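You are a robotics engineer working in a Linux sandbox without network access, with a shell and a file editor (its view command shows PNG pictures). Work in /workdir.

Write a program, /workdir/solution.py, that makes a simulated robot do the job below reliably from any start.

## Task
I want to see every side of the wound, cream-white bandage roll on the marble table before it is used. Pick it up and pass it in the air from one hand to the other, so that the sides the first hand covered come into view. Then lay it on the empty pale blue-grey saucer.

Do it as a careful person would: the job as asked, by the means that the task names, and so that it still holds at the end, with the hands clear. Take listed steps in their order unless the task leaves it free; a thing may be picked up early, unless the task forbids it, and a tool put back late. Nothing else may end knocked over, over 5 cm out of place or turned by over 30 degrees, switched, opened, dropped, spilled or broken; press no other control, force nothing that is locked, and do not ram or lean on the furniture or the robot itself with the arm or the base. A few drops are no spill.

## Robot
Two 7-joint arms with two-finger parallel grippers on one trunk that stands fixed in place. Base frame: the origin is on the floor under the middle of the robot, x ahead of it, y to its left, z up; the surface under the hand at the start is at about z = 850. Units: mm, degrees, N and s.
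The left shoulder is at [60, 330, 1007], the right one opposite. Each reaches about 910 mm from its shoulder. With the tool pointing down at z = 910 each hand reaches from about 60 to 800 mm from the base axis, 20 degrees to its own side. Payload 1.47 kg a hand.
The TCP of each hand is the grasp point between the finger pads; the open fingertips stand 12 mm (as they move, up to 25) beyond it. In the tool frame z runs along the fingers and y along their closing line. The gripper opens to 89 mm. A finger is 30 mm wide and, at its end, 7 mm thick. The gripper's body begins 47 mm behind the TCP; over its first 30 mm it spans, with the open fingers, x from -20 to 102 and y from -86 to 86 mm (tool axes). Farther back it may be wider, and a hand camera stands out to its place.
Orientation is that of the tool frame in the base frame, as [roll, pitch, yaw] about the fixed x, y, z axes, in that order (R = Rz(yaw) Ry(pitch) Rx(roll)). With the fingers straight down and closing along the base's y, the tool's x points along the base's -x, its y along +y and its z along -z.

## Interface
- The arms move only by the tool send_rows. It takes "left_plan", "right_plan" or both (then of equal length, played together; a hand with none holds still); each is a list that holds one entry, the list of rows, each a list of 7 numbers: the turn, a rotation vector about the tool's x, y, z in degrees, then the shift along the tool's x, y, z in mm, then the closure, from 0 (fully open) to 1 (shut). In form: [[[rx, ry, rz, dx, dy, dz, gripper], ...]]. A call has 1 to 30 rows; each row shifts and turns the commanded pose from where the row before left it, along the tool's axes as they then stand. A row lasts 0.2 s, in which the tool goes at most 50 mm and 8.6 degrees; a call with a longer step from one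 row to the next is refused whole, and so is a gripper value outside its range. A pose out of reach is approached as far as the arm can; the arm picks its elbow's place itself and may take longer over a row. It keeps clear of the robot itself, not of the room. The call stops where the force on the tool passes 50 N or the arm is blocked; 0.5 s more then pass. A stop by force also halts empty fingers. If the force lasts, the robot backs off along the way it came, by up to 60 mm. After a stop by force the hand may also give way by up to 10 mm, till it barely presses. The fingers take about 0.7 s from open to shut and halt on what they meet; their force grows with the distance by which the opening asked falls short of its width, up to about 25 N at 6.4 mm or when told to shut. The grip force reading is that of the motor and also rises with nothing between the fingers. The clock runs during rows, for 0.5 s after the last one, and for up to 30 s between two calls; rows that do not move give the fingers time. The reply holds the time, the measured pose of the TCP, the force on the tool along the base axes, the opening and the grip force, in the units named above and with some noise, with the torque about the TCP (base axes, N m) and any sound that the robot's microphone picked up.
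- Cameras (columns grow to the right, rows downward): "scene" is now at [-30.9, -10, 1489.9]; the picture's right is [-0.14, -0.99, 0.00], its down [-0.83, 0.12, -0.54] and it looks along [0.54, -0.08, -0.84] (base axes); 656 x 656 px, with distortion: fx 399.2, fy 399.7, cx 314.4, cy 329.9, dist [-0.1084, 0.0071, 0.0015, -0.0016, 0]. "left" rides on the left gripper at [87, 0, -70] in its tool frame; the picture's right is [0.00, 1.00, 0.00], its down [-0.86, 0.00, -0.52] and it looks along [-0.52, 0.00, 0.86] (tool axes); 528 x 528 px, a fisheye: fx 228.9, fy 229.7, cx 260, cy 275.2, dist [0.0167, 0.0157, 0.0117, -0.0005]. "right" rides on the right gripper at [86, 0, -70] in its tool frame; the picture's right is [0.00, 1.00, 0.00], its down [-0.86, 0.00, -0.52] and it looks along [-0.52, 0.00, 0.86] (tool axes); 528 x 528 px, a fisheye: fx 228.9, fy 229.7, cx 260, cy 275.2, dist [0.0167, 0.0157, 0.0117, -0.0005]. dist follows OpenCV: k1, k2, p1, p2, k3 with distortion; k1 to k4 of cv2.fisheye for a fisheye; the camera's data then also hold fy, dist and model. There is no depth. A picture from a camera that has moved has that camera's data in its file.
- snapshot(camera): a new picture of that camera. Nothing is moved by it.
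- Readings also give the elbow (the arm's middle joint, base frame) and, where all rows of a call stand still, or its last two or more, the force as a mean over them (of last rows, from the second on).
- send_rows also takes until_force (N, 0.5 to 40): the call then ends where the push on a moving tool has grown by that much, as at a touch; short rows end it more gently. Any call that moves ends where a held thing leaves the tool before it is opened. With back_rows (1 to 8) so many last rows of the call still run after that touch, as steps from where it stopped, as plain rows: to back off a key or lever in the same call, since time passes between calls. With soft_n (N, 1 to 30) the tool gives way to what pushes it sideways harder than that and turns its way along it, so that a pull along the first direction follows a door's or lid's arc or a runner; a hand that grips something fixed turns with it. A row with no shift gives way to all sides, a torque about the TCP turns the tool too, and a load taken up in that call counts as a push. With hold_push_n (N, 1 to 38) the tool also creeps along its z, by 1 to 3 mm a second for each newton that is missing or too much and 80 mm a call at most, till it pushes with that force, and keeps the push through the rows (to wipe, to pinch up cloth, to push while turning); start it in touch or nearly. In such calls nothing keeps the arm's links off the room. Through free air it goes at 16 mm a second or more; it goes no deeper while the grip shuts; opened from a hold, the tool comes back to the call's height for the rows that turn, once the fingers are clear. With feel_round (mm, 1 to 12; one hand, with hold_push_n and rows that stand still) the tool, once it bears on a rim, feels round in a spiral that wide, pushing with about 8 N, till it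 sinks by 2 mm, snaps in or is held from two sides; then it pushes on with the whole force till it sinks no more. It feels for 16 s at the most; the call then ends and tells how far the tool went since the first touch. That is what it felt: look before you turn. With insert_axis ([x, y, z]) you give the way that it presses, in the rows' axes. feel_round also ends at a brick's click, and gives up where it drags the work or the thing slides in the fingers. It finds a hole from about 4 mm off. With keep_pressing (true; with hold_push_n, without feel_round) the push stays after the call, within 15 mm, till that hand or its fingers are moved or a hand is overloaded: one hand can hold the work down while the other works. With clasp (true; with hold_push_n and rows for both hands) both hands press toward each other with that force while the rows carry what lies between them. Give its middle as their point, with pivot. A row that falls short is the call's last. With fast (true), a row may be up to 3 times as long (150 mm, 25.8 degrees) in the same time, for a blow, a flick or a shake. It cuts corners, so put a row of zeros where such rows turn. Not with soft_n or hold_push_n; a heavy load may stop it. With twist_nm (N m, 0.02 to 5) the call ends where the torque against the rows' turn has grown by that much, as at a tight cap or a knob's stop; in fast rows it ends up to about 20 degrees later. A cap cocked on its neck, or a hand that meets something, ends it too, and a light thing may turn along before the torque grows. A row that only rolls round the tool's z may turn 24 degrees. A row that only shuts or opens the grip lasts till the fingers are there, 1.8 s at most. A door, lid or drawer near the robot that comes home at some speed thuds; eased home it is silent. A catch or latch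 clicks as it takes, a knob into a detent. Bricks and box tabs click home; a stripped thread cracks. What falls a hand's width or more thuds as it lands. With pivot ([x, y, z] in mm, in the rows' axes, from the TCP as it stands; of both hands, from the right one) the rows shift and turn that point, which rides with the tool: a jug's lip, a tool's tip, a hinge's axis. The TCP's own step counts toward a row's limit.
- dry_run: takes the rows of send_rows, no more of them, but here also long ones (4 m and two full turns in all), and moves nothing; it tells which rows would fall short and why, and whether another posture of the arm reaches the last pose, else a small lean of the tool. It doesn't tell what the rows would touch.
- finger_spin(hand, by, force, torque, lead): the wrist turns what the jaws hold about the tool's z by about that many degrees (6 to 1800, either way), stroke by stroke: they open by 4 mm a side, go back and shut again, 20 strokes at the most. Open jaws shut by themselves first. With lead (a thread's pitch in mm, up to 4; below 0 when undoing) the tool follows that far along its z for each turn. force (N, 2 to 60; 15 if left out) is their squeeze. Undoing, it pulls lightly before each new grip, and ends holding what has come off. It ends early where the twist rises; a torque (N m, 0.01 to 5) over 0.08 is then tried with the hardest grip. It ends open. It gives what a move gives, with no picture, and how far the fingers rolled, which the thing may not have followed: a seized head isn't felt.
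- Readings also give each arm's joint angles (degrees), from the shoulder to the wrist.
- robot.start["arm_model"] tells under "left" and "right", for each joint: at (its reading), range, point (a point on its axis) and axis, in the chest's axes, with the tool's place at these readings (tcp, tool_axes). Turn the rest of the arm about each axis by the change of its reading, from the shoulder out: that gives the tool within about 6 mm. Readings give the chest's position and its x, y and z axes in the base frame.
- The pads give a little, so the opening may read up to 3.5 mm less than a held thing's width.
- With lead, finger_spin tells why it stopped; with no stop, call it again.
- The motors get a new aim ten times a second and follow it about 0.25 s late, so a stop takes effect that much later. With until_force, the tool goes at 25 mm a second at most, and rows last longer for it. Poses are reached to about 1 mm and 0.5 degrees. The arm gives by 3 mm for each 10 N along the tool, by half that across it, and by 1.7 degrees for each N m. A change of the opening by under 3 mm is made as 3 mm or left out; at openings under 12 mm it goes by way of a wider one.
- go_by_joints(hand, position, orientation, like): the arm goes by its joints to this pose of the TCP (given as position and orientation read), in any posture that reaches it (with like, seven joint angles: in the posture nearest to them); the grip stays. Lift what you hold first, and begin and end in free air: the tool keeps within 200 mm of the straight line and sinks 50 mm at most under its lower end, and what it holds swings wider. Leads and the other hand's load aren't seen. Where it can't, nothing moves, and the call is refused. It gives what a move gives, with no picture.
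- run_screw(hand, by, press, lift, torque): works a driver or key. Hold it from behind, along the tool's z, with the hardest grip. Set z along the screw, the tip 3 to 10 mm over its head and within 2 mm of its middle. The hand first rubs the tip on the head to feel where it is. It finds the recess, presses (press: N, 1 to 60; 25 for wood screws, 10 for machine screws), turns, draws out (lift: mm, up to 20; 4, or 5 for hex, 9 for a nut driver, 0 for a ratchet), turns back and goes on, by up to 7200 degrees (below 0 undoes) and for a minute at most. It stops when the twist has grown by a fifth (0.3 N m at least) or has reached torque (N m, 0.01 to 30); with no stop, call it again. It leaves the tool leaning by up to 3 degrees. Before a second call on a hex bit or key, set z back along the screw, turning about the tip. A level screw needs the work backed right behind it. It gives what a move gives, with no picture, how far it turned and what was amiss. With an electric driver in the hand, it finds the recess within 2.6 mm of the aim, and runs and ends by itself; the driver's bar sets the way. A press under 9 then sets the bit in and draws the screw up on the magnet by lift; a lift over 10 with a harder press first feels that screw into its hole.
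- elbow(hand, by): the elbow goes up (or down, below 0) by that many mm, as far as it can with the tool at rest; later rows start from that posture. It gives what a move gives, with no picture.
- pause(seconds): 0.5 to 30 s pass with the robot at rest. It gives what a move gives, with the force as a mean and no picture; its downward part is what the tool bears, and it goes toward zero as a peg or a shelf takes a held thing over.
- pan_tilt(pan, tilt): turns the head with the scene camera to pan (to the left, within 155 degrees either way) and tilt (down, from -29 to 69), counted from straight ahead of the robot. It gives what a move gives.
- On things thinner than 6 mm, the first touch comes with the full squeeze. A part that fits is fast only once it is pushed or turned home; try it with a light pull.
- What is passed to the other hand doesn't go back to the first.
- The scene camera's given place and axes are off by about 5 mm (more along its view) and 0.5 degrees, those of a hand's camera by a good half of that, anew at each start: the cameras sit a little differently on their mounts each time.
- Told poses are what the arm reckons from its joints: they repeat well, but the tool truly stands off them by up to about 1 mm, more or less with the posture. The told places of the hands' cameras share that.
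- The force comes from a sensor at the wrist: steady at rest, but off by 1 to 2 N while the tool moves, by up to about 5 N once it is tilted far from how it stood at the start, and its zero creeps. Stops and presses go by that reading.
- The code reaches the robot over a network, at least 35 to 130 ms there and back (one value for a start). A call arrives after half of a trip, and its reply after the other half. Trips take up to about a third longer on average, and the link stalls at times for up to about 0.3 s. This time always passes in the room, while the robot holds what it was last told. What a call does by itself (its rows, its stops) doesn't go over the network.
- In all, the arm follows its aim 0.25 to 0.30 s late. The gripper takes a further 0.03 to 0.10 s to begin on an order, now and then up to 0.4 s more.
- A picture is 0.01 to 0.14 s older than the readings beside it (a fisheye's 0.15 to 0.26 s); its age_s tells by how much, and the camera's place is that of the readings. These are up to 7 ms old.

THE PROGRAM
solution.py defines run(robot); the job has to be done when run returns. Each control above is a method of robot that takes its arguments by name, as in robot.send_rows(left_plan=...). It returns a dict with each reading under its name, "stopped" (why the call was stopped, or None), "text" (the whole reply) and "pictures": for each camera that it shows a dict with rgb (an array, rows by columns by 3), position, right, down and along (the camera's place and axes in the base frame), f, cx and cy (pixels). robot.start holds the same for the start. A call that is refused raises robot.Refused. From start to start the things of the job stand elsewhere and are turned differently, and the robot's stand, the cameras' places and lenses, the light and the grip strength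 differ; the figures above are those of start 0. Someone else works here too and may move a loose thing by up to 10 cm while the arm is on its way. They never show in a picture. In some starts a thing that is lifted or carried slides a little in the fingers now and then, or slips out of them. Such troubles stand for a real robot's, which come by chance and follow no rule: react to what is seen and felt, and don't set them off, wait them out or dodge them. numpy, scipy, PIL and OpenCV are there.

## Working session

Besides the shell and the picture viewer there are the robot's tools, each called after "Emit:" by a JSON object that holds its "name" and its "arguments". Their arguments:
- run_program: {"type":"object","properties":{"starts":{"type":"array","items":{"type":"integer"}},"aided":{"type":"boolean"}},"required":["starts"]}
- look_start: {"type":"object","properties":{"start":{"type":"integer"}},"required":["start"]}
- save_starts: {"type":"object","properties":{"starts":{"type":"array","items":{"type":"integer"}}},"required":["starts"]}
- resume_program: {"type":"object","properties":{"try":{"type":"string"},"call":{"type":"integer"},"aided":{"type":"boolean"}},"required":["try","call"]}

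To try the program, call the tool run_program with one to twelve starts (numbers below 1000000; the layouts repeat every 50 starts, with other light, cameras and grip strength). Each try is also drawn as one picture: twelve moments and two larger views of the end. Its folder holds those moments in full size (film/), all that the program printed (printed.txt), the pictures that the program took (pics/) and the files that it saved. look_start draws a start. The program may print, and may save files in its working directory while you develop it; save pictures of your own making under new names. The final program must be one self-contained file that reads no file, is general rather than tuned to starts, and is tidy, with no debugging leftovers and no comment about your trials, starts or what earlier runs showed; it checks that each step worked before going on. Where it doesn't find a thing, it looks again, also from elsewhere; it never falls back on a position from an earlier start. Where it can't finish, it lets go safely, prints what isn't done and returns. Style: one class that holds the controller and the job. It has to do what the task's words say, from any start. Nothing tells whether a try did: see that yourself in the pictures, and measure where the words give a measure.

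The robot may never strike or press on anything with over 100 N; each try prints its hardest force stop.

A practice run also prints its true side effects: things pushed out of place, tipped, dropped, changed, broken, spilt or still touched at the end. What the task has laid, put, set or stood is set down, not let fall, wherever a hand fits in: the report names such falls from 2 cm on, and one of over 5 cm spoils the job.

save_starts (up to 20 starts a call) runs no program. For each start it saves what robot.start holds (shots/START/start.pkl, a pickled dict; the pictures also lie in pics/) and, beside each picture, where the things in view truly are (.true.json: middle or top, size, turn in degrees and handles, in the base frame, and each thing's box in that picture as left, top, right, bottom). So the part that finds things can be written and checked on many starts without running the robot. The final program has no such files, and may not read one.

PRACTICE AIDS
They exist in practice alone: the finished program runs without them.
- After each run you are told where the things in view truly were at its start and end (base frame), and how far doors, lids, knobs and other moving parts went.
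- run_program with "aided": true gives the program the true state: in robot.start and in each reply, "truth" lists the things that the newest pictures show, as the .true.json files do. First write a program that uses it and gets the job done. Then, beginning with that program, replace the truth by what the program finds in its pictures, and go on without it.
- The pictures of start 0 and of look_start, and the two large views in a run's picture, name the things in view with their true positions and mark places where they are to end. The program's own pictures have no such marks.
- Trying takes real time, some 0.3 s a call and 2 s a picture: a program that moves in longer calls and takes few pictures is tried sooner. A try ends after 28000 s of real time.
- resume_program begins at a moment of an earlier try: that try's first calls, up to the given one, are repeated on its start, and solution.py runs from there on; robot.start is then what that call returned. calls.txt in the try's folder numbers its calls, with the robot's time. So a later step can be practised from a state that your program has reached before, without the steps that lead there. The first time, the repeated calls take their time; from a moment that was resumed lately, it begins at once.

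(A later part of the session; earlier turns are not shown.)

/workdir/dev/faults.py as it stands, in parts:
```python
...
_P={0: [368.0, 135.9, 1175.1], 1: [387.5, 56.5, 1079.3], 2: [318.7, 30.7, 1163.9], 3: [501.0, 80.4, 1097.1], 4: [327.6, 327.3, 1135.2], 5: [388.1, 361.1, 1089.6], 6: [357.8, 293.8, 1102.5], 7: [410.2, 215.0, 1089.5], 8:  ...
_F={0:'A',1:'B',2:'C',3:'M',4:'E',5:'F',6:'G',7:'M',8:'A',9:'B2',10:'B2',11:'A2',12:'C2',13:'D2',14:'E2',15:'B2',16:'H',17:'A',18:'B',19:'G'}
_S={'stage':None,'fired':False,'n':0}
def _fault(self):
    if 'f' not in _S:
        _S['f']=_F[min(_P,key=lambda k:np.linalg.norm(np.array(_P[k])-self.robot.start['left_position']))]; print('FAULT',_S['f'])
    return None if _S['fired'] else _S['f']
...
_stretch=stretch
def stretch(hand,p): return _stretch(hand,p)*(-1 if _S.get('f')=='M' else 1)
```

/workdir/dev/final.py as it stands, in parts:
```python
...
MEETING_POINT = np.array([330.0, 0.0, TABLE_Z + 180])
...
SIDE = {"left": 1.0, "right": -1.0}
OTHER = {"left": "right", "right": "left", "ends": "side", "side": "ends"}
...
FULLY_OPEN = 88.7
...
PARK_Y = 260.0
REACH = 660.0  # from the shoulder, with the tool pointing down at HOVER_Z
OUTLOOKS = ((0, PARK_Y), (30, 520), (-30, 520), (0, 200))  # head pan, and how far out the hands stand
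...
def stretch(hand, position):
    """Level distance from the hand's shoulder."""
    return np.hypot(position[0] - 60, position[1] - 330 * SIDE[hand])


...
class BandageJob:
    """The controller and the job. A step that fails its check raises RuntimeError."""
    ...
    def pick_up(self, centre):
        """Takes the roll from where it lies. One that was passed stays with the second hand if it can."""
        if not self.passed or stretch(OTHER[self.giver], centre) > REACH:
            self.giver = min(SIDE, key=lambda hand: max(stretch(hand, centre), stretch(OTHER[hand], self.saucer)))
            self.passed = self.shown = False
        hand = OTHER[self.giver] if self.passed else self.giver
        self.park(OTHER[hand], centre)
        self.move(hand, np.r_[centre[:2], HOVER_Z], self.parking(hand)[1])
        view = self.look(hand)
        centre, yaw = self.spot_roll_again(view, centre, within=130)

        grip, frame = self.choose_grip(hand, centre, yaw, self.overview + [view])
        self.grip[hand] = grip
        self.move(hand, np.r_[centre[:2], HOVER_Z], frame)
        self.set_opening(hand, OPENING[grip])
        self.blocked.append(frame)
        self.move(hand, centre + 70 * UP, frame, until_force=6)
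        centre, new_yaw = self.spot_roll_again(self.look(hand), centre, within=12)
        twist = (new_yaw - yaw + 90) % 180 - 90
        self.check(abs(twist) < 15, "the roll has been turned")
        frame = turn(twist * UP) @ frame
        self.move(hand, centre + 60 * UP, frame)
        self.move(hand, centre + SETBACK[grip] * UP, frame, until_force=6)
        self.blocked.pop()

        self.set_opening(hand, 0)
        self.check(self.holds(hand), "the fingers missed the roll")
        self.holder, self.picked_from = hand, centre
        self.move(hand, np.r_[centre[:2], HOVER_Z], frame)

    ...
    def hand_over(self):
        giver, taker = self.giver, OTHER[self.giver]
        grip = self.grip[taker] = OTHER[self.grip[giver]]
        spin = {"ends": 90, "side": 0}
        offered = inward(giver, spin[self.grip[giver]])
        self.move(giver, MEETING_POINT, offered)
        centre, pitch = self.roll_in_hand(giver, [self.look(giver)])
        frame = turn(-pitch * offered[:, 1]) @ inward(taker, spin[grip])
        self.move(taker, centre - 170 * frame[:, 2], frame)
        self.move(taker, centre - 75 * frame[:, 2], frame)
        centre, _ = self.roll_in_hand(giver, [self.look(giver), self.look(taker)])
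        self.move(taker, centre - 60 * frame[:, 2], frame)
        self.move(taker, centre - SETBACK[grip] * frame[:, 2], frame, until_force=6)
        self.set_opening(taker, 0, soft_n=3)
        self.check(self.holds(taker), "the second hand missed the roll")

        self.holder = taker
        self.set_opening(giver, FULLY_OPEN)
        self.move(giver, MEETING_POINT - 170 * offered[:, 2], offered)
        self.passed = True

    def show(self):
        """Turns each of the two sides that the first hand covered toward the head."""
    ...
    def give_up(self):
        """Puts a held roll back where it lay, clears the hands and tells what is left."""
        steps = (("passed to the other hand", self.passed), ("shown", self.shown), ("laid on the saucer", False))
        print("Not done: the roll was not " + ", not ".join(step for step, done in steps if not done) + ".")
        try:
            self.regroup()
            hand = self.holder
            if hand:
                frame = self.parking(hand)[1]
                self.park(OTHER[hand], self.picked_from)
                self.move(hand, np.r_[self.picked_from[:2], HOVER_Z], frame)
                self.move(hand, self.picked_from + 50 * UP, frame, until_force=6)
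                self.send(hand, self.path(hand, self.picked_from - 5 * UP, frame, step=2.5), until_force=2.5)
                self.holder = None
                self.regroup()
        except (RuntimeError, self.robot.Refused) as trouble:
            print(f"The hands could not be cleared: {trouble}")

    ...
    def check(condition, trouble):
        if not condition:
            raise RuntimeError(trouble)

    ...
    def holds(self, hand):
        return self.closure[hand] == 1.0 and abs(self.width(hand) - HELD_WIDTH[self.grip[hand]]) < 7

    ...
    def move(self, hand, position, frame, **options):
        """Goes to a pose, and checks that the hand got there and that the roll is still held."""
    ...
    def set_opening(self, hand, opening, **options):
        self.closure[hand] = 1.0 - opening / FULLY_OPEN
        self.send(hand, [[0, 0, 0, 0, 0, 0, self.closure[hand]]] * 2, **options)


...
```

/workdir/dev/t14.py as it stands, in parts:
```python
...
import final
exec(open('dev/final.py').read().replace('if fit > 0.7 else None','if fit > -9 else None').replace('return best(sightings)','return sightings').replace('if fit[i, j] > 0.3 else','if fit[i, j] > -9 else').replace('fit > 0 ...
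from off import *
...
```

Emit:
{"name": "run_program", "arguments": {"starts": [1,3,7,9,10,11,13,14,15], "aided": true}}

```text
start 1: the program ran to its end; ended at 133 s after 87 calls; force stops 0; side effects: none; picture: runs/010_start1/film.png
truly, at the start (base frame, mm): bandage roll middle [365.0, 254.0, 873.0], turned -107.0 degrees; salad saucer middle [264.0, -422.0, 860.0], turned -17.0 degrees; brass pestle middle [487.0, -15.0, 869.0], turned 0.0 degrees; brass mortar middle [560.0, 90.0, 901.0], turned 90.0 degrees; blue thread reel middle [300.0, 227.0, 870.0], turned 90.0 degrees; espresso cup middle [520.0, 290.0, 879.0], turned 90.0 degrees; green olive middle [572.0, -114.0, 863.0], turned 47.0 degrees; green olive middle [565.0, -141.0, 863.0], turned 144.0 degrees; walnut middle [541.0, -249.0, 868.0], turned 60.0 degrees; green olive middle [608.0, -118.0, 863.0], turned 4.0 degrees; olive dish middle [590.0, -135.0, 858.0], turned 90.0 degrees; green olive middle [602.0, -144.0, 863.0], turned -56.0 degrees; green olive middle [585.0, -164.0, 863.0], turned -164.0 degrees; walnut middle [572.0, -281.0, 868.0], turned -129.0 degrees; walnut dish middle [570.0, -280.0, 858.0], turned 90.0 degrees; walnut middle [575.0, -321.0, 868.0], turned -176.0 degrees
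truly, at the end (base frame, mm): bandage roll middle [264.0, -422.0, 884.0], turned 135.0 degrees; salad saucer middle [264.0, -422.0, 860.0], turned -17.0 degrees; blue thread reel middle [300.0, 227.0, 870.0], turned 90.0 degrees; espresso cup middle [520.0, 290.0, 879.0], turned 90.0 degrees; almond cup middle [530.0, 380.0, 900.0], turned 90.0 degrees; walnut middle [541.0, -249.0, 868.0], turned 60.0 degrees; walnut middle [572.0, -281.0, 868.0], turned -129.0 degrees; walnut middle [575.0, -321.0, 868.0], turned -176.0 degrees; walnut dish middle [570.0, -280.0, 858.0], turned 90.0 degrees; brass mortar middle [560.0, 90.0, 901.0], turned 90.0 degrees; walnut middle [595.0, -249.0, 868.0], turned 165.0 degrees; green olive middle [565.0, -141.0, 863.0], turned 144.0 degrees; green olive middle [585.0, -164.0, 863.0], turned -164.0 degrees; brass pestle middle [487.0, -15.0, 869.0], turned 0.0 degrees; walnut middle [610.0, -287.0, 868.0], turned -128.0 degrees; green olive middle [572.0, -114.0, 863.0], turned 47.0 degrees
FAULT B
Setback: the roll slipped out
The roll was passed from hand to hand, shown and laid on the saucer.

start 3: the program ran to its end; ended at 93 s after 58 calls; force stops 0; side effects: none; picture: runs/010_start3/film.png
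truly, at the start (base frame, mm): bandage roll middle [293.0, 15.0, 873.0], turned 51.0 degrees; salad saucer middle [312.0, -159.0, 860.0], turned -164.0 degrees; brass mortar middle [560.0, 40.0, 901.0], turned 90.0 degrees; walnut middle [541.0, -299.0, 868.0], turned 60.0 degrees; espresso cup middle [520.0, 240.0, 879.0], turned 90.0 degrees; brass pestle middle [487.0, -65.0, 869.0], turned 0.0 degrees; green olive middle [565.0, -191.0, 863.0], turned 144.0 degrees; green olive middle [572.0, -164.0, 863.0], turned 47.0 degrees; green olive middle [585.0, -214.0, 863.0], turned -164.0 degrees; walnut middle [572.0, -331.0, 868.0], turned -129.0 degrees; walnut middle [595.0, -299.0, 868.0], turned 165.0 degrees; walnut dish middle [570.0, -330.0, 858.0], turned 90.0 degrees; olive dish middle [590.0, -185.0, 858.0], turned 90.0 degrees; green olive middle [602.0, -194.0, 863.0], turned -56.0 degrees; walnut middle [575.0, -371.0, 868.0], turned -176.0 degrees; green olive middle [608.0, -168.0, 863.0], turned 4.0 degrees
truly, at the end (base frame, mm): bandage roll middle [312.0, -158.0, 884.0], turned -105.0 degrees; salad saucer middle [312.0, -159.0, 860.0], turned -164.0 degrees; blue thread reel middle [358.0, 300.0, 870.0], turned 90.0 degrees; espresso cup middle [520.0, 240.0, 879.0], turned 90.0 degrees; almond cup middle [530.0, 330.0, 900.0], turned 90.0 degrees; walnut middle [541.0, -299.0, 868.0], turned 60.0 degrees; brass pestle middle [487.0, -65.0, 869.0], turned 0.0 degrees; green olive middle [565.0, -191.0, 863.0], turned 144.0 degrees; walnut middle [572.0, -331.0, 868.0], turned -129.0 degrees; walnut dish middle [570.0, -330.0, 858.0], turned 90.0 degrees; green olive middle [585.0, -214.0, 863.0], turned -164.0 degrees; green olive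 middle [572.0, -164.0, 863.0], turned 47.0 degrees; walnut middle [595.0, -299.0, 868.0], turned 165.0 degrees; walnut middle [575.0, -371.0, 868.0], turned -176.0 degrees; olive dish middle [590.0, -185.0, 858.0], turned 90.0 degrees; green olive middle [602.0, -194.0, 863.0], turned -56.0 degrees
FAULT M
The roll was passed from hand to hand, shown and laid on the saucer.

start 7: the program ran to its end; ended at 100 s after 59 calls; force stops 0; side effects: none; picture: runs/010_start7/film.png
truly, at the start (base frame, mm): bandage roll middle [417.0, 85.0, 873.0], turned -8.0 degrees; salad saucer middle [259.0, -58.0, 860.0], turned -123.0 degrees; espresso cup middle [520.0, 240.0, 879.0], turned 90.0 degrees; almond cup middle [530.0, 330.0, 900.0], turned 90.0 degrees; brass pestle middle [487.0, -65.0, 869.0], turned 0.0 degrees; brass mortar middle [560.0, 40.0, 901.0], turned 90.0 degrees; blue thread reel middle [210.0, 300.0, 870.0], turned 90.0 degrees; green olive middle [565.0, -191.0, 863.0], turned 144.0 degrees; green olive middle [572.0, -164.0, 863.0], turned 47.0 degrees; walnut middle [541.0, -299.0, 868.0], turned 60.0 degrees; green olive middle [585.0, -214.0, 863.0], turned -164.0 degrees; olive dish middle [590.0, -185.0, 858.0], turned 90.0 degrees; green olive middle [602.0, -194.0, 863.0], turned -56.0 degrees; green olive middle [608.0, -168.0, 863.0], turned 4.0 degrees; walnut middle [572.0, -331.0, 868.0], turned -129.0 degrees; walnut middle [595.0, -299.0, 868.0], turned 165.0 degrees
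truly, at the end (base frame, mm): bandage roll middle [260.0, -56.0, 884.0], turned 165.0 degrees; salad saucer middle [259.0, -58.0, 860.0], turned -123.0 degrees; blue thread reel middle [210.0, 300.0, 870.0], turned 90.0 degrees; espresso cup middle [520.0, 240.0, 879.0], turned 90.0 degrees; almond cup middle [530.0, 330.0, 900.0], turned 90.0 degrees; walnut middle [541.0, -299.0, 868.0], turned 60.0 degrees; brass pestle middle [487.0, -65.0, 869.0], turned 0.0 degrees; green olive middle [565.0, -191.0, 863.0], turned 144.0 degrees; walnut middle [572.0, -331.0, 868.0], turned -129.0 degrees; walnut dish middle [570.0, -330.0, 858.0], turned 90.0 degrees; green olive middle [585.0, -214.0, 863.0], turned -164.0 degrees; green olive middle [572.0, -164.0, 863.0], turned 47.0 degrees; walnut middle [595.0, -299.0, 868.0], turned 165.0 degrees; walnut middle [575.0, -371.0, 868.0], turned -176.0 degrees; olive dish middle [590.0, -185.0, 858.0], turned 90.0 degrees; green olive middle [602.0, -194.0, 863.0], turned -56.0 degrees
FAULT M
The roll was passed from hand to hand, shown and laid on the saucer.

start 9: the program ran to its end; ended at 163 s after 99 calls; force stops 0; side effects: bandage roll went back to the first hand; picture: runs/010_start9/film.png
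truly, at the start (base frame, mm): bandage roll middle [269.0, 3.0, 873.0], turned -68.0 degrees; salad saucer middle [283.0, -206.0, 860.0], turned -140.0 degrees; brass mortar middle [560.0, 90.0, 901.0], turned 90.0 degrees; brass pestle middle [487.0, -15.0, 869.0], turned 0.0 degrees; green olive middle [572.0, -114.0, 863.0], turned 47.0 degrees; green olive middle [565.0, -141.0, 863.0], turned 144.0 degrees; green olive middle [608.0, -118.0, 863.0], turned 4.0 degrees; olive dish middle [590.0, -135.0, 858.0], turned 90.0 degrees; green olive middle [602.0, -144.0, 863.0], turned -56.0 degrees; green olive middle [585.0, -164.0, 863.0], turned -164.0 degrees; olive pitter plunger middle [800.0, -40.0, 1023.0], slid to -0.0 (shut 0.0, open 44.0); espresso cup middle [520.0, 290.0, 879.0], turned 90.0 degrees; walnut middle [541.0, -249.0, 868.0], turned 60.0 degrees; blue thread reel middle [300.0, 251.0, 870.0], turned 90.0 degrees; walnut middle [575.0, -321.0, 868.0], turned -176.0 degrees; walnut middle [572.0, -281.0, 868.0], turned -129.0 degrees
truly, at the end (base frame, mm): bandage roll middle [283.0, -207.0, 884.0], turned 90.0 degrees; salad saucer middle [283.0, -206.0, 860.0], turned -140.0 degrees; blue thread reel middle [300.0, 251.0, 870.0], turned 90.0 degrees; espresso cup middle [520.0, 290.0, 879.0], turned 90.0 degrees; almond cup middle [530.0, 380.0, 900.0], turned 90.0 degrees; walnut middle [541.0, -249.0, 868.0], turned 60.0 degrees; walnut middle [572.0, -281.0, 868.0], turned -129.0 degrees; walnut middle [575.0, -321.0, 868.0], turned -176.0 degrees; walnut dish middle [570.0, -280.0, 858.0], turned 90.0 degrees; brass mortar middle [560.0, 90.0, 901.0], turned 90.0 degrees; walnut middle [595.0, -249.0, 868.0], turned 165.0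 degrees; green olive middle [565.0, -141.0, 863.0], turned 144.0 degrees; green olive middle [585.0, -164.0, 863.0], turned -164.0 degrees; brass pestle middle [487.0, -15.0, 869.0], turned 0.0 degrees; walnut middle [610.0, -287.0, 868.0], turned -128.0 degrees; green olive middle [572.0, -114.0, 863.0], turned 47.0 degrees
truly, parts that move: olive pitter plunger slides from 0 (shut) to 44 (open) mm: -0 at the start, -0 to -0 on the way, -0 at the end
FAULT B2
Setback: the roll slipped out
The roll was passed from hand to hand, shown and laid on the saucer.

start 10: the program ran to its end; ended at 142 s after 88 calls; force stops 0; side effects: none; picture: runs/010_start10/film.png
truly, at the start (base frame, mm): bandage roll middle [327.0, 344.0, 873.0], turned -67.0 degrees; salad saucer middle [353.0, 88.0, 860.0], turned 18.0 degrees; blue thread reel middle [300.0, 439.0, 870.0], turned 90.0 degrees; almond cup middle [530.0, 380.0, 900.0], turned 90.0 degrees; espresso cup middle [520.0, 290.0, 879.0], turned 90.0 degrees; brass pestle middle [487.0, -15.0, 869.0], turned 0.0 degrees; date middle [575.0, 510.0, 863.0], turned -43.0 degrees; brass mortar middle [560.0, 90.0, 901.0], turned 90.0 degrees; date middle [554.0, 551.0, 863.0], turned -97.0 degrees; date middle [594.0, 537.0, 863.0], turned 90.0 degrees; date middle [617.0, 496.0, 863.0], turned -166.0 degrees; date middle [580.0, 585.0, 863.0], turned 125.0 degrees; zest grater middle [500.0, 700.0, 947.0], turned 90.0 degrees; date dish middle [610.0, 550.0, 858.0], turned 90.0 degrees; green olive middle [572.0, -115.0, 863.0], turned 47.0 degrees; date middle [634.0, 528.0, 863.0], turned 162.0 degrees
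truly, at the end (base frame, mm): bandage roll middle [353.0, 87.0, 884.0], turned -45.0 degrees; salad saucer middle [353.0, 88.0, 860.0], turned 18.0 degrees; espresso cup middle [520.0, 290.0, 879.0], turned 90.0 degrees; blue thread reel middle [300.0, 439.0, 870.0], turned 90.0 degrees; almond cup middle [530.0, 380.0, 900.0], turned 90.0 degrees; walnut middle [541.0, -249.0, 868.0], turned 60.0 degrees; walnut middle [572.0, -281.0, 868.0], turned -129.0 degrees; walnut middle [575.0, -321.0, 868.0], turned -176.0 degrees; walnut dish middle [570.0, -280.0, 858.0], turned 90.0 degrees; brass mortar middle [560.0, 90.0, 901.0], turned 90.0 degrees; walnut middle [595.0, -249.0, 868.0], turned 165.0 degrees; green olive middle [564.0, -141.0, 863.0], turned 144.0 degrees; green olive middle [584.0, -164.0, 863.0], turned -164.0 degrees; brass pestle middle [487.0, -15.0, 869.0], turned 0.0 degrees; walnut middle [610.0, -287.0, 868.0], turned -128.0 degrees; green olive middle [572.0, -115.0, 863.0], turned 47.0 degrees
FAULT B2
Setback: the roll slipped out
The roll was passed from hand to hand, shown and laid on the saucer.

start 11: the program ran to its end; ended at 79 s after 59 calls; force stops 0; side effects: bandage roll is still touched; picture: runs/010_start11/film.png
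truly, at the start (base frame, mm): bandage roll middle [212.0, 85.0, 873.0], turned -94.0 degrees; salad saucer middle [372.0, -515.0, 860.0], turned -127.0 degrees; water glass middle [600.0, -460.0, 903.0], turned 90.0 degrees; orange half middle [545.0, -575.0, 868.0], turned 84.0 degrees; walnut middle [575.0, -371.0, 868.0], turned -176.0 degrees; walnut middle [541.0, -299.0, 868.0], turned 60.0 degrees; brass pestle middle [487.0, -65.0, 869.0], turned 0.0 degrees; walnut middle [572.0, -331.0, 868.0], turned -129.0 degrees; walnut dish middle [570.0, -330.0, 858.0], turned 90.0 degrees; walnut middle [610.0, -337.0, 868.0], turned -128.0 degrees; orange half middle [543.0, -659.0, 868.0], turned 85.0 degrees; blue thread reel middle [300.0, 162.0, 870.0], turned 90.0 degrees; walnut middle [595.0, -299.0, 868.0], turned 165.0 degrees; orange half middle [630.0, -574.0, 868.0], turned 88.0 degrees; brass mortar middle [560.0, 40.0, 901.0], turned 90.0 degrees; orange middle [501.0, -750.0, 886.0]
truly, at the end (base frame, mm): bandage roll middle [72.0, 17.0, 763.0], turned -1.0 degrees; salad saucer middle [372.0, -515.0, 860.0], turned -127.0 degrees; blue thread reel middle [300.0, 162.0, 870.0], turned 90.0 degrees; espresso cup middle [520.0, 240.0, 879.0], turned 90.0 degrees; almond cup middle [530.0, 330.0, 900.0], turned 90.0 degrees; walnut middle [541.0, -299.0, 868.0], turned 60.0 degrees; brass pestle middle [487.0, -65.0, 869.0], turned 0.0 degrees; green olive middle [565.0, -191.0, 863.0], turned 144.0 degrees; walnut middle [572.0, -331.0, 868.0], turned -129.0 degrees; walnut dish middle [570.0, -330.0, 858.0], turned 90.0 degrees; green olive middle [585.0, -214.0, 863.0], turned -164.0 degrees; green olive middle [572.0, -164.0, 863.0],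 turned 47.0 degrees; walnut middle [595.0, -299.0, 868.0], turned 165.0 degrees; walnut middle [575.0, -371.0, 868.0], turned -176.0 degrees; olive dish middle [590.0, -185.0, 858.0], turned 90.0 degrees; green olive middle [602.0, -194.0, 863.0], turned -56.0 degrees
FAULT A2
Setback: the roll slipped out
Giving up: the roll is nowhere to be seen
Not done: the roll was not passed to the other hand, not shown, not laid on the saucer.

start 13: the program ran to its end; ended at 112 s after 78 calls; force stops 0; side effects: none; picture: runs/010_start13/film.png
truly, at the start (base frame, mm): bandage roll middle [428.0, 226.0, 873.0], turned 86.0 degrees; salad saucer middle [336.0, -64.0, 860.0], turned 51.0 degrees; brass pestle middle [487.0, -65.0, 869.0], turned 0.0 degrees; brass mortar middle [560.0, 40.0, 901.0], turned 90.0 degrees; blue thread reel middle [300.0, 182.0, 870.0], turned 90.0 degrees; green olive middle [572.0, -164.0, 863.0], turned 47.0 degrees; green olive middle [565.0, -191.0, 863.0], turned 144.0 degrees; olive dish middle [590.0, -185.0, 858.0], turned 90.0 degrees; green olive middle [608.0, -168.0, 863.0], turned 4.0 degrees; green olive middle [585.0, -214.0, 863.0], turned -164.0 degrees; green olive middle [602.0, -194.0, 863.0], turned -56.0 degrees; espresso cup middle [520.0, 240.0, 879.0], turned 90.0 degrees; almond cup middle [530.0, 330.0, 900.0], turned 90.0 degrees; walnut middle [541.0, -299.0, 868.0], turned 60.0 degrees; walnut middle [595.0, -299.0, 868.0], turned 165.0 degrees; walnut middle [572.0, -331.0, 868.0], turned -129.0 degrees
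truly, at the end (base frame, mm): bandage roll middle [336.0, -65.0, 884.0], turned 90.0 degrees; salad saucer middle [336.0, -64.0, 860.0], turned 51.0 degrees; blue thread reel middle [300.0, 182.0, 870.0], turned 90.0 degrees; espresso cup middle [520.0, 240.0, 879.0], turned 90.0 degrees; almond cup middle [530.0, 330.0, 900.0], turned 90.0 degrees; walnut middle [541.0, -299.0, 868.0], turned 60.0 degrees; brass pestle middle [487.0, -65.0, 869.0], turned 0.0 degrees; green olive middle [565.0, -191.0, 863.0], turned 144.0 degrees; walnut middle [572.0, -331.0, 868.0], turned -129.0 degrees; walnut dish middle [570.0, -330.0, 858.0], turned 90.0 degrees; green olive middle [585.0, -214.0, 863.0], turned -164.0 degrees; green olive middle [572.0, -164.0, 863.0], turned 47.0 degrees; walnut middle [595.0, -299.0, 868.0], turned 165.0 degrees; walnut middle [575.0, -371.0, 868.0], turned -176.0 degrees; olive dish middle [590.0, -185.0, 858.0], turned 90.0 degrees; green olive middle [602.0, -194.0, 863.0], turned -56.0 degrees
FAULT D2
Setback: the roll is not where it was seen
The roll was passed from hand to hand, shown and laid on the saucer.

start 14: the program ran to its end; ended at 98 s after 75 calls; force stops 0; side effects: none; picture: runs/010_start14/film.png
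truly, at the start (base frame, mm): bandage roll middle [284.0, 227.0, 873.0], turned 135.0 degrees; salad saucer middle [317.0, -178.0, 860.0], turned 8.0 degrees; brass pestle middle [487.0, -15.0, 869.0], turned 0.0 degrees; walnut middle [541.0, -249.0, 868.0], turned 60.0 degrees; green olive middle [565.0, -141.0, 863.0], turned 144.0 degrees; green olive middle [572.0, -114.0, 863.0], turned 47.0 degrees; espresso cup middle [520.0, 290.0, 879.0], turned 90.0 degrees; green olive middle [585.0, -164.0, 863.0], turned -164.0 degrees; olive dish middle [590.0, -135.0, 858.0], turned 90.0 degrees; green olive middle [602.0, -144.0, 863.0], turned -56.0 degrees; walnut middle [572.0, -281.0, 868.0], turned -129.0 degrees; brass mortar middle [560.0, 90.0, 901.0], turned 90.0 degrees; green olive middle [608.0, -118.0, 863.0], turned 4.0 degrees; walnut middle [595.0, -249.0, 868.0], turned 165.0 degrees; walnut dish middle [570.0, -280.0, 858.0], turned 90.0 degrees; walnut middle [575.0, -321.0, 868.0], turned -176.0 degrees
truly, at the end (base frame, mm): bandage roll middle [316.0, -178.0, 884.0], turned -90.0 degrees; salad saucer middle [317.0, -178.0, 860.0], turned 8.0 degrees; espresso cup middle [520.0, 290.0, 879.0], turned 90.0 degrees; almond cup middle [530.0, 380.0, 900.0], turned 90.0 degrees; walnut middle [541.0, -249.0, 868.0], turned 60.0 degrees; blue thread reel middle [300.0, 473.0, 870.0], turned 90.0 degrees; walnut middle [572.0, -281.0, 868.0], turned -129.0 degrees; walnut middle [575.0, -321.0, 868.0], turned -176.0 degrees; walnut dish middle [570.0, -280.0, 858.0], turned 90.0 degrees; brass mortar middle [560.0, 90.0, 901.0], turned 90.0 degrees; walnut middle [595.0, -249.0, 868.0], turned 165.0 degrees; green olive middle [565.0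, -141.0, 863.0], turned 144.0 degrees; green olive middle [585.0, -164.0, 863.0], turned -164.0 degrees; brass pestle middle [487.0, -15.0, 869.0], turned 0.0 degrees; walnut middle [610.0, -287.0, 868.0], turned -128.0 degrees; green olive middle [572.0, -114.0, 863.0], turned 47.0 degrees
FAULT E2
Setback: the saucer is not under the hand
The roll was passed from hand to hand, shown and laid on the saucer.

start 15: the program ran to its end; ended at 243 s after 153 calls; force stops 0; side effects: none; picture: runs/010_start15/film.png
truly, at the start (base frame, mm): bandage roll middle [246.0, 283.0, 873.0], turned -154.0 degrees; salad saucer middle [257.0, 48.0, 860.0], turned 49.0 degrees; brass pestle middle [487.0, -15.0, 869.0], turned 0.0 degrees; brass mortar middle [560.0, 90.0, 901.0], turned 90.0 degrees; blue thread reel middle [361.0, 350.0, 870.0], turned 90.0 degrees; zest grater middle [500.0, 700.0, 947.0], turned 90.0 degrees; almond cup middle [530.0, 380.0, 900.0], turned 90.0 degrees; date middle [554.0, 551.0, 863.0], turned -97.0 degrees; date middle [575.0, 510.0, 863.0], turned -43.0 degrees; espresso cup middle [520.0, 290.0, 879.0], turned 90.0 degrees; date middle [580.0, 585.0, 863.0], turned 125.0 degrees; date middle [594.0, 537.0, 863.0], turned 90.0 degrees; green olive middle [572.0, -115.0, 863.0], turned 47.0 degrees; date dish middle [610.0, 550.0, 858.0], turned 90.0 degrees; date middle [617.0, 496.0, 863.0], turned -166.0 degrees; green olive middle [564.0, -141.0, 863.0], turned 144.0 degrees
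truly, at the end (base frame, mm): bandage roll middle [258.0, 47.0, 884.0], turned 106.0 degrees; salad saucer middle [257.0, 48.0, 860.0], turned 49.0 degrees; blue thread reel middle [361.0, 350.0, 870.0], turned 90.0 degrees; espresso cup middle [520.0, 290.0, 879.0], turned 90.0 degrees; almond cup middle [530.0, 380.0, 900.0], turned 90.0 degrees; walnut middle [541.0, -249.0, 868.0], turned 60.0 degrees; walnut middle [572.0, -281.0, 868.0], turned -129.0 degrees; walnut middle [575.0, -321.0, 868.0], turned -176.0 degrees; walnut dish middle [570.0, -280.0, 858.0], turned 90.0 degrees; brass mortar middle [560.0, 90.0, 901.0], turned 90.0 degrees; walnut middle [595.0, -249.0, 868.0], turned 165.0 degrees; green olive middle [564.0, -141.0, 863.0], turned 144.0 degrees; green olive middle [584.0, -164.0, 863.0], turned -164.0 degrees; brass pestle middle [487.0, -15.0, 869.0], turned 0.0 degrees; walnut middle [610.0, -287.0, 868.0], turned -128.0 degrees; green olive middle [572.0, -115.0, 863.0], turned 47.0 degrees
truly, parts that move: olive pitter plunger slides from 0 (shut) to 44 (open) mm: -0 at the start, -0 to -0 on the way, -0 at the end
FAULT B2
Setback: the roll slipped out
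Setback: the right hand did not get to [454.  38. 881.]: stopped in row 2 (right hand): the force on the tool changed by as much as was asked; the commanded pose now lies on the row's line, as far along as the tool got
Setback: the right hand did not get to [449.  36. 876.]: stopped in row 2 (right hand): the force on the tool changed by as much as was asked; the commanded pose now lies on the row's line, as far along as the tool got
Setback: the roll is not where it was seen
The roll was passed from hand to hand, shown and laid on the saucer.
```

```bash
cd /workdir; python - <<'E'
import re,glob,numpy as np
num=lambda s:np.array(re.findall(r'-?\d+\.?\d*',s),float)
for d in sorted(glob.glob('runs/00[6789]*')+glob.glob('runs/010*')):
    L=open(d+'/log.txt').read()
    a=num(re.search(r'survey \(\)  -> \[(.*?)\]',L).group(1)); b=num(re.search(r'choose_grip \(\w+, \[(.*?)\]',L).group(1))
    h=[num(x) for x in re.findall(r'roll_in_hand .*? -> \((.*?)\) ',L)]
    print(d[5:],round(np.linalg.norm(a-b)),end=' | ')
E
echo; grep -v -e spot_ -e sightings runs/010_start9/log.txt | sed -n '/DROP/,$p' | sed 's/salad saucer.*//; s/bandage roll/BR/; s/F \[.*q \[[^]]*\]//' | cut -c1-200 | head -6;  grep -v -e spot_ -e sightings runs/010_start15/log.txt | sed -n '/DROP/,$p' | grep -e choose -e stopped -e RAISED -e 'look (right' | sed 's/salad saucer.*//; s/bandage roll/BR/; s/stopped in.*got//' | cut -c1-240
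```

```text
006_start107 1 | 006_start113 2 | 007_start100 1 | 007_start101 0 | 007_start102 1 | 007_start103 10 | 007_start104 3 | 007_start105 2 | 007_start106 1 | 007_start108 9 | 007_start109 5 | 007_start110 11 | 007_start111 2 | 007_start112 10 | 008_start102 2 | 008_start114 1 | 008_start115 2 | 008_start116 2 | 008_start117 2 | 008_start118 10 | 008_start119 2 | 008_start150 2 | 009_start0 2 | 009_start1 0 | 009_start2 1 | 009_start3 0 | 009_start4 2 | 009_start5 1 | 009_start6 1 | 009_start7 6 | 010_start1 1 | 010_start10 4 | 010_start11 5 | 010_start13 61 | 010_start14 3 | 010_start15 2 | 010_start3 3 | 010_start7 4 | 010_start9 3 | 
DROP
53.8 send (right, 1)  -> None p [ 330.3   -2.  1030.9] R(-43,[70.  0. -0.]) w 58.0  BR [422.0, 289.0, 879.0] -103.0 66  
55.2 send (right, 1)  -> None p [ 330.3   -2.  1030.8] R(-43,[70.  0. -0.]) w 0.0  BR [483.0, 548.0, 878.0] -104.0 76  
55.2 show RAISED RuntimeError('the roll slipped out')
58.3 send (left, 2)  -> None p [ 330.1  348.8 1121.3] R(-90,[-0. -0.  0.]) w 88.7  BR [481.0, 548.0, 873.0] -104.0 81  
60.0 send (right, 2)  -> None p [ 330.3   -2.  1030.8] R(-43,[70.  0. -0.]) w 64.4  BR [481.0, 548.0, 873.0] -104.0 81  
57.3 show RAISED RuntimeError('the roll slipped out')
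75.0 look (right)  -> <view>  BR [448.0, 35.0, 886.0] -165.0 42  
80.2 look (right)  -> <view>  BR [448.0, 35.0, 886.0] -165.0 42  
80.2 choose_grip (right, [449.67  33.9  873.  ], 6.68, (<view>, <view>, <view>, <view>))  -> (side, R(-173,[0. 0. 0.])) 
88.9 look (right)  -> <view>  BR [448.0, 35.0, 886.0] -165.0 42  
93.0 send (right, 2) {'until_force': 6} ->  p [454.   37.6 893.9] R(-161,[-0. -0.  0.]) w 63.6 F [-0.2, 0.1, 0.7] q [68.5, 19.2, -28.2, 107.3, 10.7, 56.0, -163.5] BR [448.0, 36.0, 885.0] -164.0 44  
93.0 pick_up RAISED RuntimeError("the right hand did not get to [454.  38. 881.]: ")
109.5 look (right)  -> <view>  BR [447.0, 40.0, 885.0] -164.0 51  
114.6 look (right)  -> <view>  BR [447.0, 40.0, 885.0] -164.0 51  
114.6 choose_grip (right, [451.41  37.68 873.  ], 6.02, (<view>, <view>, <view>, <view>))  -> (ends, R(96,[0. 0. 0.])) 
120.7 look (right)  -> <view>  BR [447.0, 40.0, 885.0] -164.0 51  
124.1 send (right, 2) {'until_force': 6} ->  p [449.7  35.7 904.3] R(95,[ 0. -0.  0.]) w 88.9 F [-1.7, -0.6, 2.3] q [57.1, 16.0, -15.1, 108.0, 4.8, 56.3, -55.1] BR [447.0, 40.0, 885.0] -164.0 51  
124.1 pick_up RAISED RuntimeError("the right hand did not get to [449.  36. 876.]: ")
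139.3 look (right)  -> <view>  BR [447.0, 40.0, 885.0] -164.0 51  
144.4 look (right)  -> <view>  BR [447.0, 40.0, 885.0] -164.0 51  
144.4 choose_grip (right, [451.16  38.14 873.  ], 8.63, (<view>, <view>, <view>, <view>))  -> (ends, R(-81,[0. 0. 0.])) 
154.8 look (right)  -> <view>  BR [447.0, 40.0, 885.0] -164.0 51  
154.8 pick_up RAISED RuntimeError('the roll is not where it was seen')
171.7 look (right)  -> <view>  BR [447.0, 40.0, 885.0] -164.0 51  
176.9 look (right)  -> <view>  BR [447.0, 40.0, 885.0] -164.0 51  
176.9 choose_grip (right, [449.67  38.44 873.  ], 7.40, (<view>, <view>, <view>, <view>))  -> (side, R(-173,[0. 0. 0.])) 
185.7 look (right)  -> <view>  BR [447.0, 40.0, 885.0] -164.0 51  
215.3 look (right)  -> <view>  BR [265.0, 50.0, 1019.0] 90.0 50  
220.3 look (right)  -> <view>  BR [257.0, 50.0, 942.0] 105.0 50  
225.9 send (right, 12) {'until_force': 2.5} ->  p [258.7  44.4 886.4] R(106,[22.  6. -0.]) w 44.9 F [-0.4, 0.5, 0.6] q [71.2, -10.0, -14.1, 147.0, 29.2, 30.8, -72.3] BR [258.0, 47.0, 886.0] 106.0 45  
242.7 look (right)  -> <view>  BR [258.0, 47.0, 884.0] 106.0 45  
```

```bash
cd /workdir; python - <<'E'
s=open('dev/final.py').read()
def rep(a,b):
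    global s
    assert s.count(a)==1,(a,s.count(a)); s=s.replace(a,b)
rep('''        """Takes the roll from where it lies. One that was passed stays with the second hand if it can."""
        if not self.passed or stretch(OTHER[self.giver], centre) > REACH:
            self.giver = min(SIDE, key=lambda hand: max(stretch(hand, centre), stretch(OTHER[hand], self.saucer)))
            self.passed = self.shown = False
        hand = OTHER[self.giver] if self.passed else self.giver
''','''        """Takes the roll from where it lies; once passed, it never goes back to the first hand."""
        if self.picked_from is None:
            self.giver = min(SIDE, key=lambda hand: max(stretch(hand, centre), stretch(OTHER[hand], self.saucer)))
        hand = OTHER[self.giver] if self.passed else self.giver
        if stretch(hand, centre) > REACH:
            raise LookupError(f"the roll lies beyond the reach of the {hand} hand")
''')
rep('REACH = 660.0  #','REACH = 680.0  #')
rep('''        self.set_opening(giver, FULLY_OPEN)
        self.move(giver, MEETING_POINT - 170 * offered[:, 2], offered)
        self.passed = True
''','''        self.set_opening(giver, FULLY_OPEN)
        self.check(self.holds(taker), "the roll fell as the first hand let go")
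        self.passed = True
        self.move(giver, MEETING_POINT - 170 * offered[:, 2], offered)
''')
rep('''        steps = (("passed to the other hand", self.passed), ("shown", self.shown), ("laid on the saucer", False))
        print("Not done: the roll was not " + ", not ".join(step for step, done in steps if not done) + ".")
''','''        done = {"passed to the other hand": self.passed, "shown": self.shown,
                "laid on the saucer": self.laid, "seen to lie there": False}
        print("Not done: the roll was not " + ", not ".join(step for step in done if not done[step]) + ".")
''')
open('dev/final.py','w').write(s)
f=open('dev/faults.py').read()
f=f.replace("0:'A',1:'B',2:'C',3:'M',4:'E',","0:'O',1:'O',2:'C2',3:'M',4:'O',")
f=f.replace("_stretch(hand,p)*(-1 if _S.get('f')=='M' else 1)","_stretch(hand,p)")
f+='''
_rs=BandageJob.roll_sightings
def rs(self,view):
    r=_rs(self,view)
    if _fault(self)=='O':
        _S['k']=_S.get('k',0)+1
        if _S['k']<=9: return [(0.1,)+x[1:] for x in r]
    return r
BandageJob.roll_sightings=rs
'''
open('dev/faults.py','w').write(f)
E
cat dev/final.py dev/hooks.py dev/faults.py > solution.py; python -c "import solution"
```

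```text
(no output)
```

Emit:
{"name": "run_program", "arguments": {"starts": [201,204,212,216,219], "aided": true}}

```text
start 201: the program ran to its end; ended at 188 s after 164 calls; force stops 0; side effects: none; picture: runs/011_start201/film.png
truly, at the start (base frame, mm): bandage roll middle [365.0, 254.0, 873.0], turned -107.0 degrees; salad saucer middle [264.0, -422.0, 860.0], turned -17.0 degrees; walnut middle [541.0, -249.0, 868.0], turned 60.0 degrees; walnut middle [572.0, -281.0, 868.0], turned -129.0 degrees; walnut middle [575.0, -321.0, 868.0], turned -176.0 degrees; walnut dish middle [570.0, -280.0, 858.0], turned 90.0 degrees; brass pestle middle [487.0, -15.0, 869.0], turned 0.0 degrees; walnut middle [595.0, -249.0, 868.0], turned 165.0 degrees; brass mortar middle [560.0, 90.0, 901.0], turned 90.0 degrees; water glass middle [600.0, -410.0, 903.0], turned 90.0 degrees; walnut middle [610.0, -287.0, 868.0], turned -128.0 degrees; green olive middle [565.0, -141.0, 863.0], turned 144.0 degrees; green olive middle [585.0, -164.0, 863.0], turned -164.0 degrees; green olive middle [572.0, -114.0, 863.0], turned 47.0 degrees; green olive middle [602.0, -144.0, 863.0], turned -56.0 degrees; olive dish middle [590.0, -135.0, 858.0], turned 90.0 degrees
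truly, at the end (base frame, mm): bandage roll middle [505.0, 230.0, 889.0], turned 53.0 degrees; salad saucer middle [264.0, -422.0, 860.0], turned -17.0 degrees; blue thread reel middle [300.0, 227.0, 870.0], turned 90.0 degrees; espresso cup middle [520.0, 290.0, 879.0], turned 90.0 degrees; almond cup middle [530.0, 380.0, 900.0], turned 90.0 degrees; walnut middle [541.0, -249.0, 868.0], turned 60.0 degrees; walnut middle [572.0, -281.0, 868.0], turned -129.0 degrees; walnut middle [575.0, -321.0, 868.0], turned -176.0 degrees; walnut dish middle [570.0, -280.0, 858.0], turned 90.0 degrees; brass mortar middle [560.0, 90.0, 901.0], turned 90.0 degrees; walnut middle [595.0, -249.0, 868.0], turned 165.0 degrees; green olive middle [565.0, -141.0, 863.0], turned 144.0 degrees; green olive middle [585.0, -164.0, 863.0], turned -164.0 degrees; brass pestle middle [487.0, -15.0, 869.0], turned 0.0 degrees; walnut middle [610.0, -287.0, 868.0], turned -128.0 degrees; green olive middle [572.0, -114.0, 863.0], turned 47.0 degrees
truly, parts that move: quern stone turns from 0 (shut) to 360 (open) degrees: 0 at the start, 0 to 0 on the way, 0 at the end
FAULT A
Setback: the roll slipped out
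Setback: the roll is not where it was seen
Setback: the roll is not where it was seen
Setback: the roll is not where it was seen
Setback: the roll is not where it was seen
Setback: the roll is not where it was seen
Setback: the roll is not where it was seen
Setback: the roll is not where it was seen
Setback: the roll is not where it was seen
Setback: the roll is not where it was seen
Not done: the roll was not passed to the other hand, not shown, not laid on the saucer, not seen to lie there.

start 204: the program ran to its end; ended at 107 s after 77 calls; force stops 0; side effects: none; picture: runs/011_start204/film.png
truly, at the start (base frame, mm): bandage roll middle [411.0, 309.0, 873.0], turned 58.0 degrees; salad saucer middle [310.0, -91.0, 860.0], turned 57.0 degrees; brass pestle middle [487.0, -15.0, 869.0], turned 0.0 degrees; brass mortar middle [560.0, 90.0, 901.0], turned 90.0 degrees; green olive middle [572.0, -114.0, 863.0], turned 47.0 degrees; green olive middle [565.0, -141.0, 863.0], turned 144.0 degrees; blue thread reel middle [300.0, 264.0, 870.0], turned 90.0 degrees; olive dish middle [590.0, -135.0, 858.0], turned 90.0 degrees; green olive middle [608.0, -118.0, 863.0], turned 4.0 degrees; green olive middle [585.0, -164.0, 863.0], turned -164.0 degrees; green olive middle [602.0, -144.0, 863.0], turned -56.0 degrees; espresso cup middle [520.0, 290.0, 879.0], turned 90.0 degrees; almond cup middle [530.0, 380.0, 900.0], turned 90.0 degrees; walnut middle [541.0, -249.0, 868.0], turned 60.0 degrees; walnut middle [595.0, -249.0, 868.0], turned 165.0 degrees; walnut middle [572.0, -281.0, 868.0], turned -129.0 degrees
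truly, at the end (base frame, mm): bandage roll middle [310.0, -91.0, 884.0], turned -177.0 degrees; salad saucer middle [310.0, -91.0, 860.0], turned 57.0 degrees; blue thread reel middle [300.0, 264.0, 870.0], turned 90.0 degrees; espresso cup middle [520.0, 290.0, 879.0], turned 90.0 degrees; almond cup middle [530.0, 380.0, 900.0], turned 90.0 degrees; walnut middle [541.0, -249.0, 868.0], turned 60.0 degrees; walnut middle [572.0, -281.0, 868.0], turned -129.0 degrees; walnut middle [575.0, -321.0, 868.0], turned -176.0 degrees; walnut dish middle [570.0, -280.0, 858.0], turned 90.0 degrees; brass mortar middle [560.0, 90.0, 901.0], turned 90.0 degrees; walnut middle [595.0, -249.0, 868.0], turned 165.0 degrees; green olive middle [565.0, -141.0, 863.0], turned 144.0 degrees; green olive middle [585.0, -164.0, 863.0], turned -164.0 degrees; brass pestle middle [487.0, -15.0, 869.0], turned 0.0 degrees; walnut middle [610.0, -287.0, 868.0], turned -128.0 degrees; green olive middle [572.0, -114.0, 863.0], turned 47.0 degrees
FAULT D2
Setback: the roll is not where it was seen
The roll was passed from hand to hand, shown and laid on the saucer.

start 212: the program ran to its end; ended at 132 s after 88 calls; force stops 0; side effects: none; picture: runs/011_start212/film.png
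truly, at the start (base frame, mm): bandage roll middle [205.0, 24.0, 873.0], turned 43.0 degrees; salad saucer middle [270.0, -191.0, 860.0], turned -42.0 degrees; water glass middle [600.0, -410.0, 903.0], turned 90.0 degrees; walnut middle [575.0, -321.0, 868.0], turned -176.0 degrees; orange half middle [545.0, -525.0, 868.0], turned 83.0 degrees; walnut middle [572.0, -281.0, 868.0], turned -129.0 degrees; walnut middle [541.0, -249.0, 868.0], turned 60.0 degrees; walnut dish middle [570.0, -280.0, 858.0], turned 90.0 degrees; walnut middle [610.0, -287.0, 868.0], turned -128.0 degrees; walnut middle [595.0, -249.0, 868.0], turned 165.0 degrees; orange half middle [630.0, -525.0, 868.0], turned 88.0 degrees; orange half middle [543.0, -609.0, 868.0], turned 85.0 degrees; green olive middle [584.0, -164.0, 863.0], turned -164.0 degrees; orange half middle [628.0, -610.0, 868.0], turned 82.0 degrees; green olive middle [564.0, -141.0, 863.0], turned 144.0 degrees; brass pestle middle [487.0, -15.0, 869.0], turned 0.0 degrees
truly, at the end (base frame, mm): bandage roll middle [270.0, -192.0, 884.0], turned -180.0 degrees; salad saucer middle [270.0, -191.0, 860.0], turned -42.0 degrees; blue thread reel middle [300.0, 263.0, 870.0], turned 90.0 degrees; espresso cup middle [520.0, 290.0, 879.0], turned 90.0 degrees; almond cup middle [530.0, 380.0, 900.0], turned 90.0 degrees; walnut middle [541.0, -249.0, 868.0], turned 60.0 degrees; walnut middle [572.0, -281.0, 868.0], turned -129.0 degrees; walnut middle [575.0, -321.0, 868.0], turned -176.0 degrees; walnut dish middle [570.0, -280.0, 858.0], turned 90.0 degrees; brass mortar middle [560.0, 90.0, 901.0], turned 90.0 degrees; walnut middle [595.0, -249.0, 868.0], turned 165.0 degrees; green olive middle [564.0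, -141.0, 863.0], turned 144.0 degrees; green olive middle [584.0, -164.0, 863.0], turned -164.0 degrees; brass pestle middle [487.0, -15.0, 869.0], turned 0.0 degrees; walnut middle [610.0, -287.0, 868.0], turned -128.0 degrees; green olive middle [572.0, -115.0, 863.0], turned 47.0 degrees
FAULT C2
Setback: the roll slipped out
The roll was passed from hand to hand, shown and laid on the saucer.

start 216: the program ran to its end; ended at 109 s after 76 calls; force stops 0; side effects: none; picture: runs/011_start216/film.png
truly, at the start (base frame, mm): bandage roll middle [207.0, 106.0, 873.0], turned -101.0 degrees; salad saucer middle [338.0, -239.0, 860.0], turned -165.0 degrees; brass mortar middle [560.0, 40.0, 901.0], turned 90.0 degrees; espresso cup middle [520.0, 240.0, 879.0], turned 90.0 degrees; brass pestle middle [487.0, -65.0, 869.0], turned 0.0 degrees; almond cup middle [530.0, 330.0, 900.0], turned 90.0 degrees; blue thread reel middle [300.0, 397.0, 870.0], turned 90.0 degrees; walnut middle [541.0, -299.0, 868.0], turned 60.0 degrees; green olive middle [564.0, -191.0, 863.0], turned 144.0 degrees; green olive middle [572.0, -165.0, 863.0], turned 47.0 degrees; walnut middle [572.0, -331.0, 868.0], turned -129.0 degrees; green olive middle [584.0, -214.0, 863.0], turned -164.0 degrees; walnut dish middle [570.0, -330.0, 858.0], turned 90.0 degrees; walnut middle [595.0, -299.0, 868.0], turned 165.0 degrees; walnut middle [575.0, -371.0, 868.0], turned -176.0 degrees; olive dish middle [590.0, -185.0, 858.0], turned 90.0 degrees
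truly, at the end (base frame, mm): bandage roll middle [337.0, -240.0, 884.0], turned 75.0 degrees; salad saucer middle [338.0, -239.0, 860.0], turned -166.0 degrees; blue thread reel middle [300.0, 397.0, 870.0], turned 90.0 degrees; espresso cup middle [520.0, 240.0, 879.0], turned 90.0 degrees; almond cup middle [530.0, 330.0, 900.0], turned 90.0 degrees; walnut middle [541.0, -299.0, 868.0], turned 60.0 degrees; brass pestle middle [487.0, -65.0, 869.0], turned 0.0 degrees; green olive middle [564.0, -191.0, 863.0], turned 144.0 degrees; walnut middle [572.0, -331.0, 868.0], turned -129.0 degrees; walnut dish middle [570.0, -330.0, 858.0], turned 90.0 degrees; green olive middle [584.0, -214.0, 863.0], turned -164.0 degrees; green olive middle [572.0, -165.0, 863.0], turned 47.0 degrees; walnut middle [595.0, -299.0, 868.0], turned 165.0 degrees; walnut middle [575.0, -371.0, 868.0], turned -176.0 degrees; olive dish middle [590.0, -185.0, 858.0], turned 90.0 degrees; green olive middle [602.0, -194.0, 863.0], turned -56.0 degrees
FAULT O
The roll was passed from hand to hand, shown and laid on the saucer.

start 219: the program ran to its end; ended at 124 s after 86 calls; force stops 0; side effects: none; picture: runs/011_start219/film.png
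truly, at the start (base frame, mm): bandage roll middle [439.0, 221.0, 873.0], turned 106.0 degrees; salad saucer middle [422.0, -85.0, 860.0], turned 176.0 degrees; blue thread reel middle [350.0, 429.0, 870.0], turned 90.0 degrees; espresso cup middle [570.0, 240.0, 879.0], turned 90.0 degrees; almond cup middle [580.0, 330.0, 900.0], turned 90.0 degrees; brass pestle middle [537.0, -65.0, 869.0], turned 0.0 degrees; brass mortar middle [610.0, 40.0, 901.0], turned 90.0 degrees; green olive middle [622.0, -165.0, 863.0], turned 47.0 degrees; green olive middle [614.0, -191.0, 863.0], turned 144.0 degrees; date middle [625.0, 460.0, 863.0], turned -43.0 degrees; green olive middle [634.0, -214.0, 863.0], turned -164.0 degrees; date middle [604.0, 501.0, 863.0], turned -97.0 degrees; olive dish middle [640.0, -185.0, 858.0], turned 90.0 degrees; green olive middle [658.0, -169.0, 863.0], turned 4.0 degrees; green olive middle [652.0, -194.0, 863.0], turned -56.0 degrees; walnut middle [591.0, -299.0, 868.0], turned 60.0 degrees
truly, at the end (base frame, mm): bandage roll middle [423.0, -86.0, 884.0], turned -15.0 degrees; salad saucer middle [422.0, -85.0, 860.0], turned 176.0 degrees; blue thread reel middle [350.0, 429.0, 870.0], turned 90.0 degrees; espresso cup middle [570.0, 240.0, 879.0], turned 90.0 degrees; almond cup middle [580.0, 330.0, 900.0], turned 90.0 degrees; walnut middle [591.0, -299.0, 868.0], turned 60.0 degrees; brass pestle middle [537.0, -65.0, 869.0], turned 0.0 degrees; green olive middle [614.0, -191.0, 863.0], turned 144.0 degrees; walnut middle [622.0, -331.0, 868.0], turned -129.0 degrees; walnut dish middle [620.0, -330.0, 858.0], turned 90.0 degrees; green olive middle [622.0, -165.0, 863.0], turned 47.0 degrees; green olive middle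 [634.0, -214.0, 863.0], turned -164.0 degrees; walnut middle [625.0, -371.0, 868.0], turned -176.0 degrees; walnut middle [645.0, -299.0, 868.0], turned 165.0 degrees; olive dish middle [640.0, -185.0, 858.0], turned 90.0 degrees; green olive middle [652.0, -194.0, 863.0], turned -56.0 degrees
FAULT G
Setback: the left hand did not get to [ 438.  222. 1020.]: the held thing left the tool
Setback: the roll slipped out
The roll was passed from hand to hand, shown and laid on the saucer.
```

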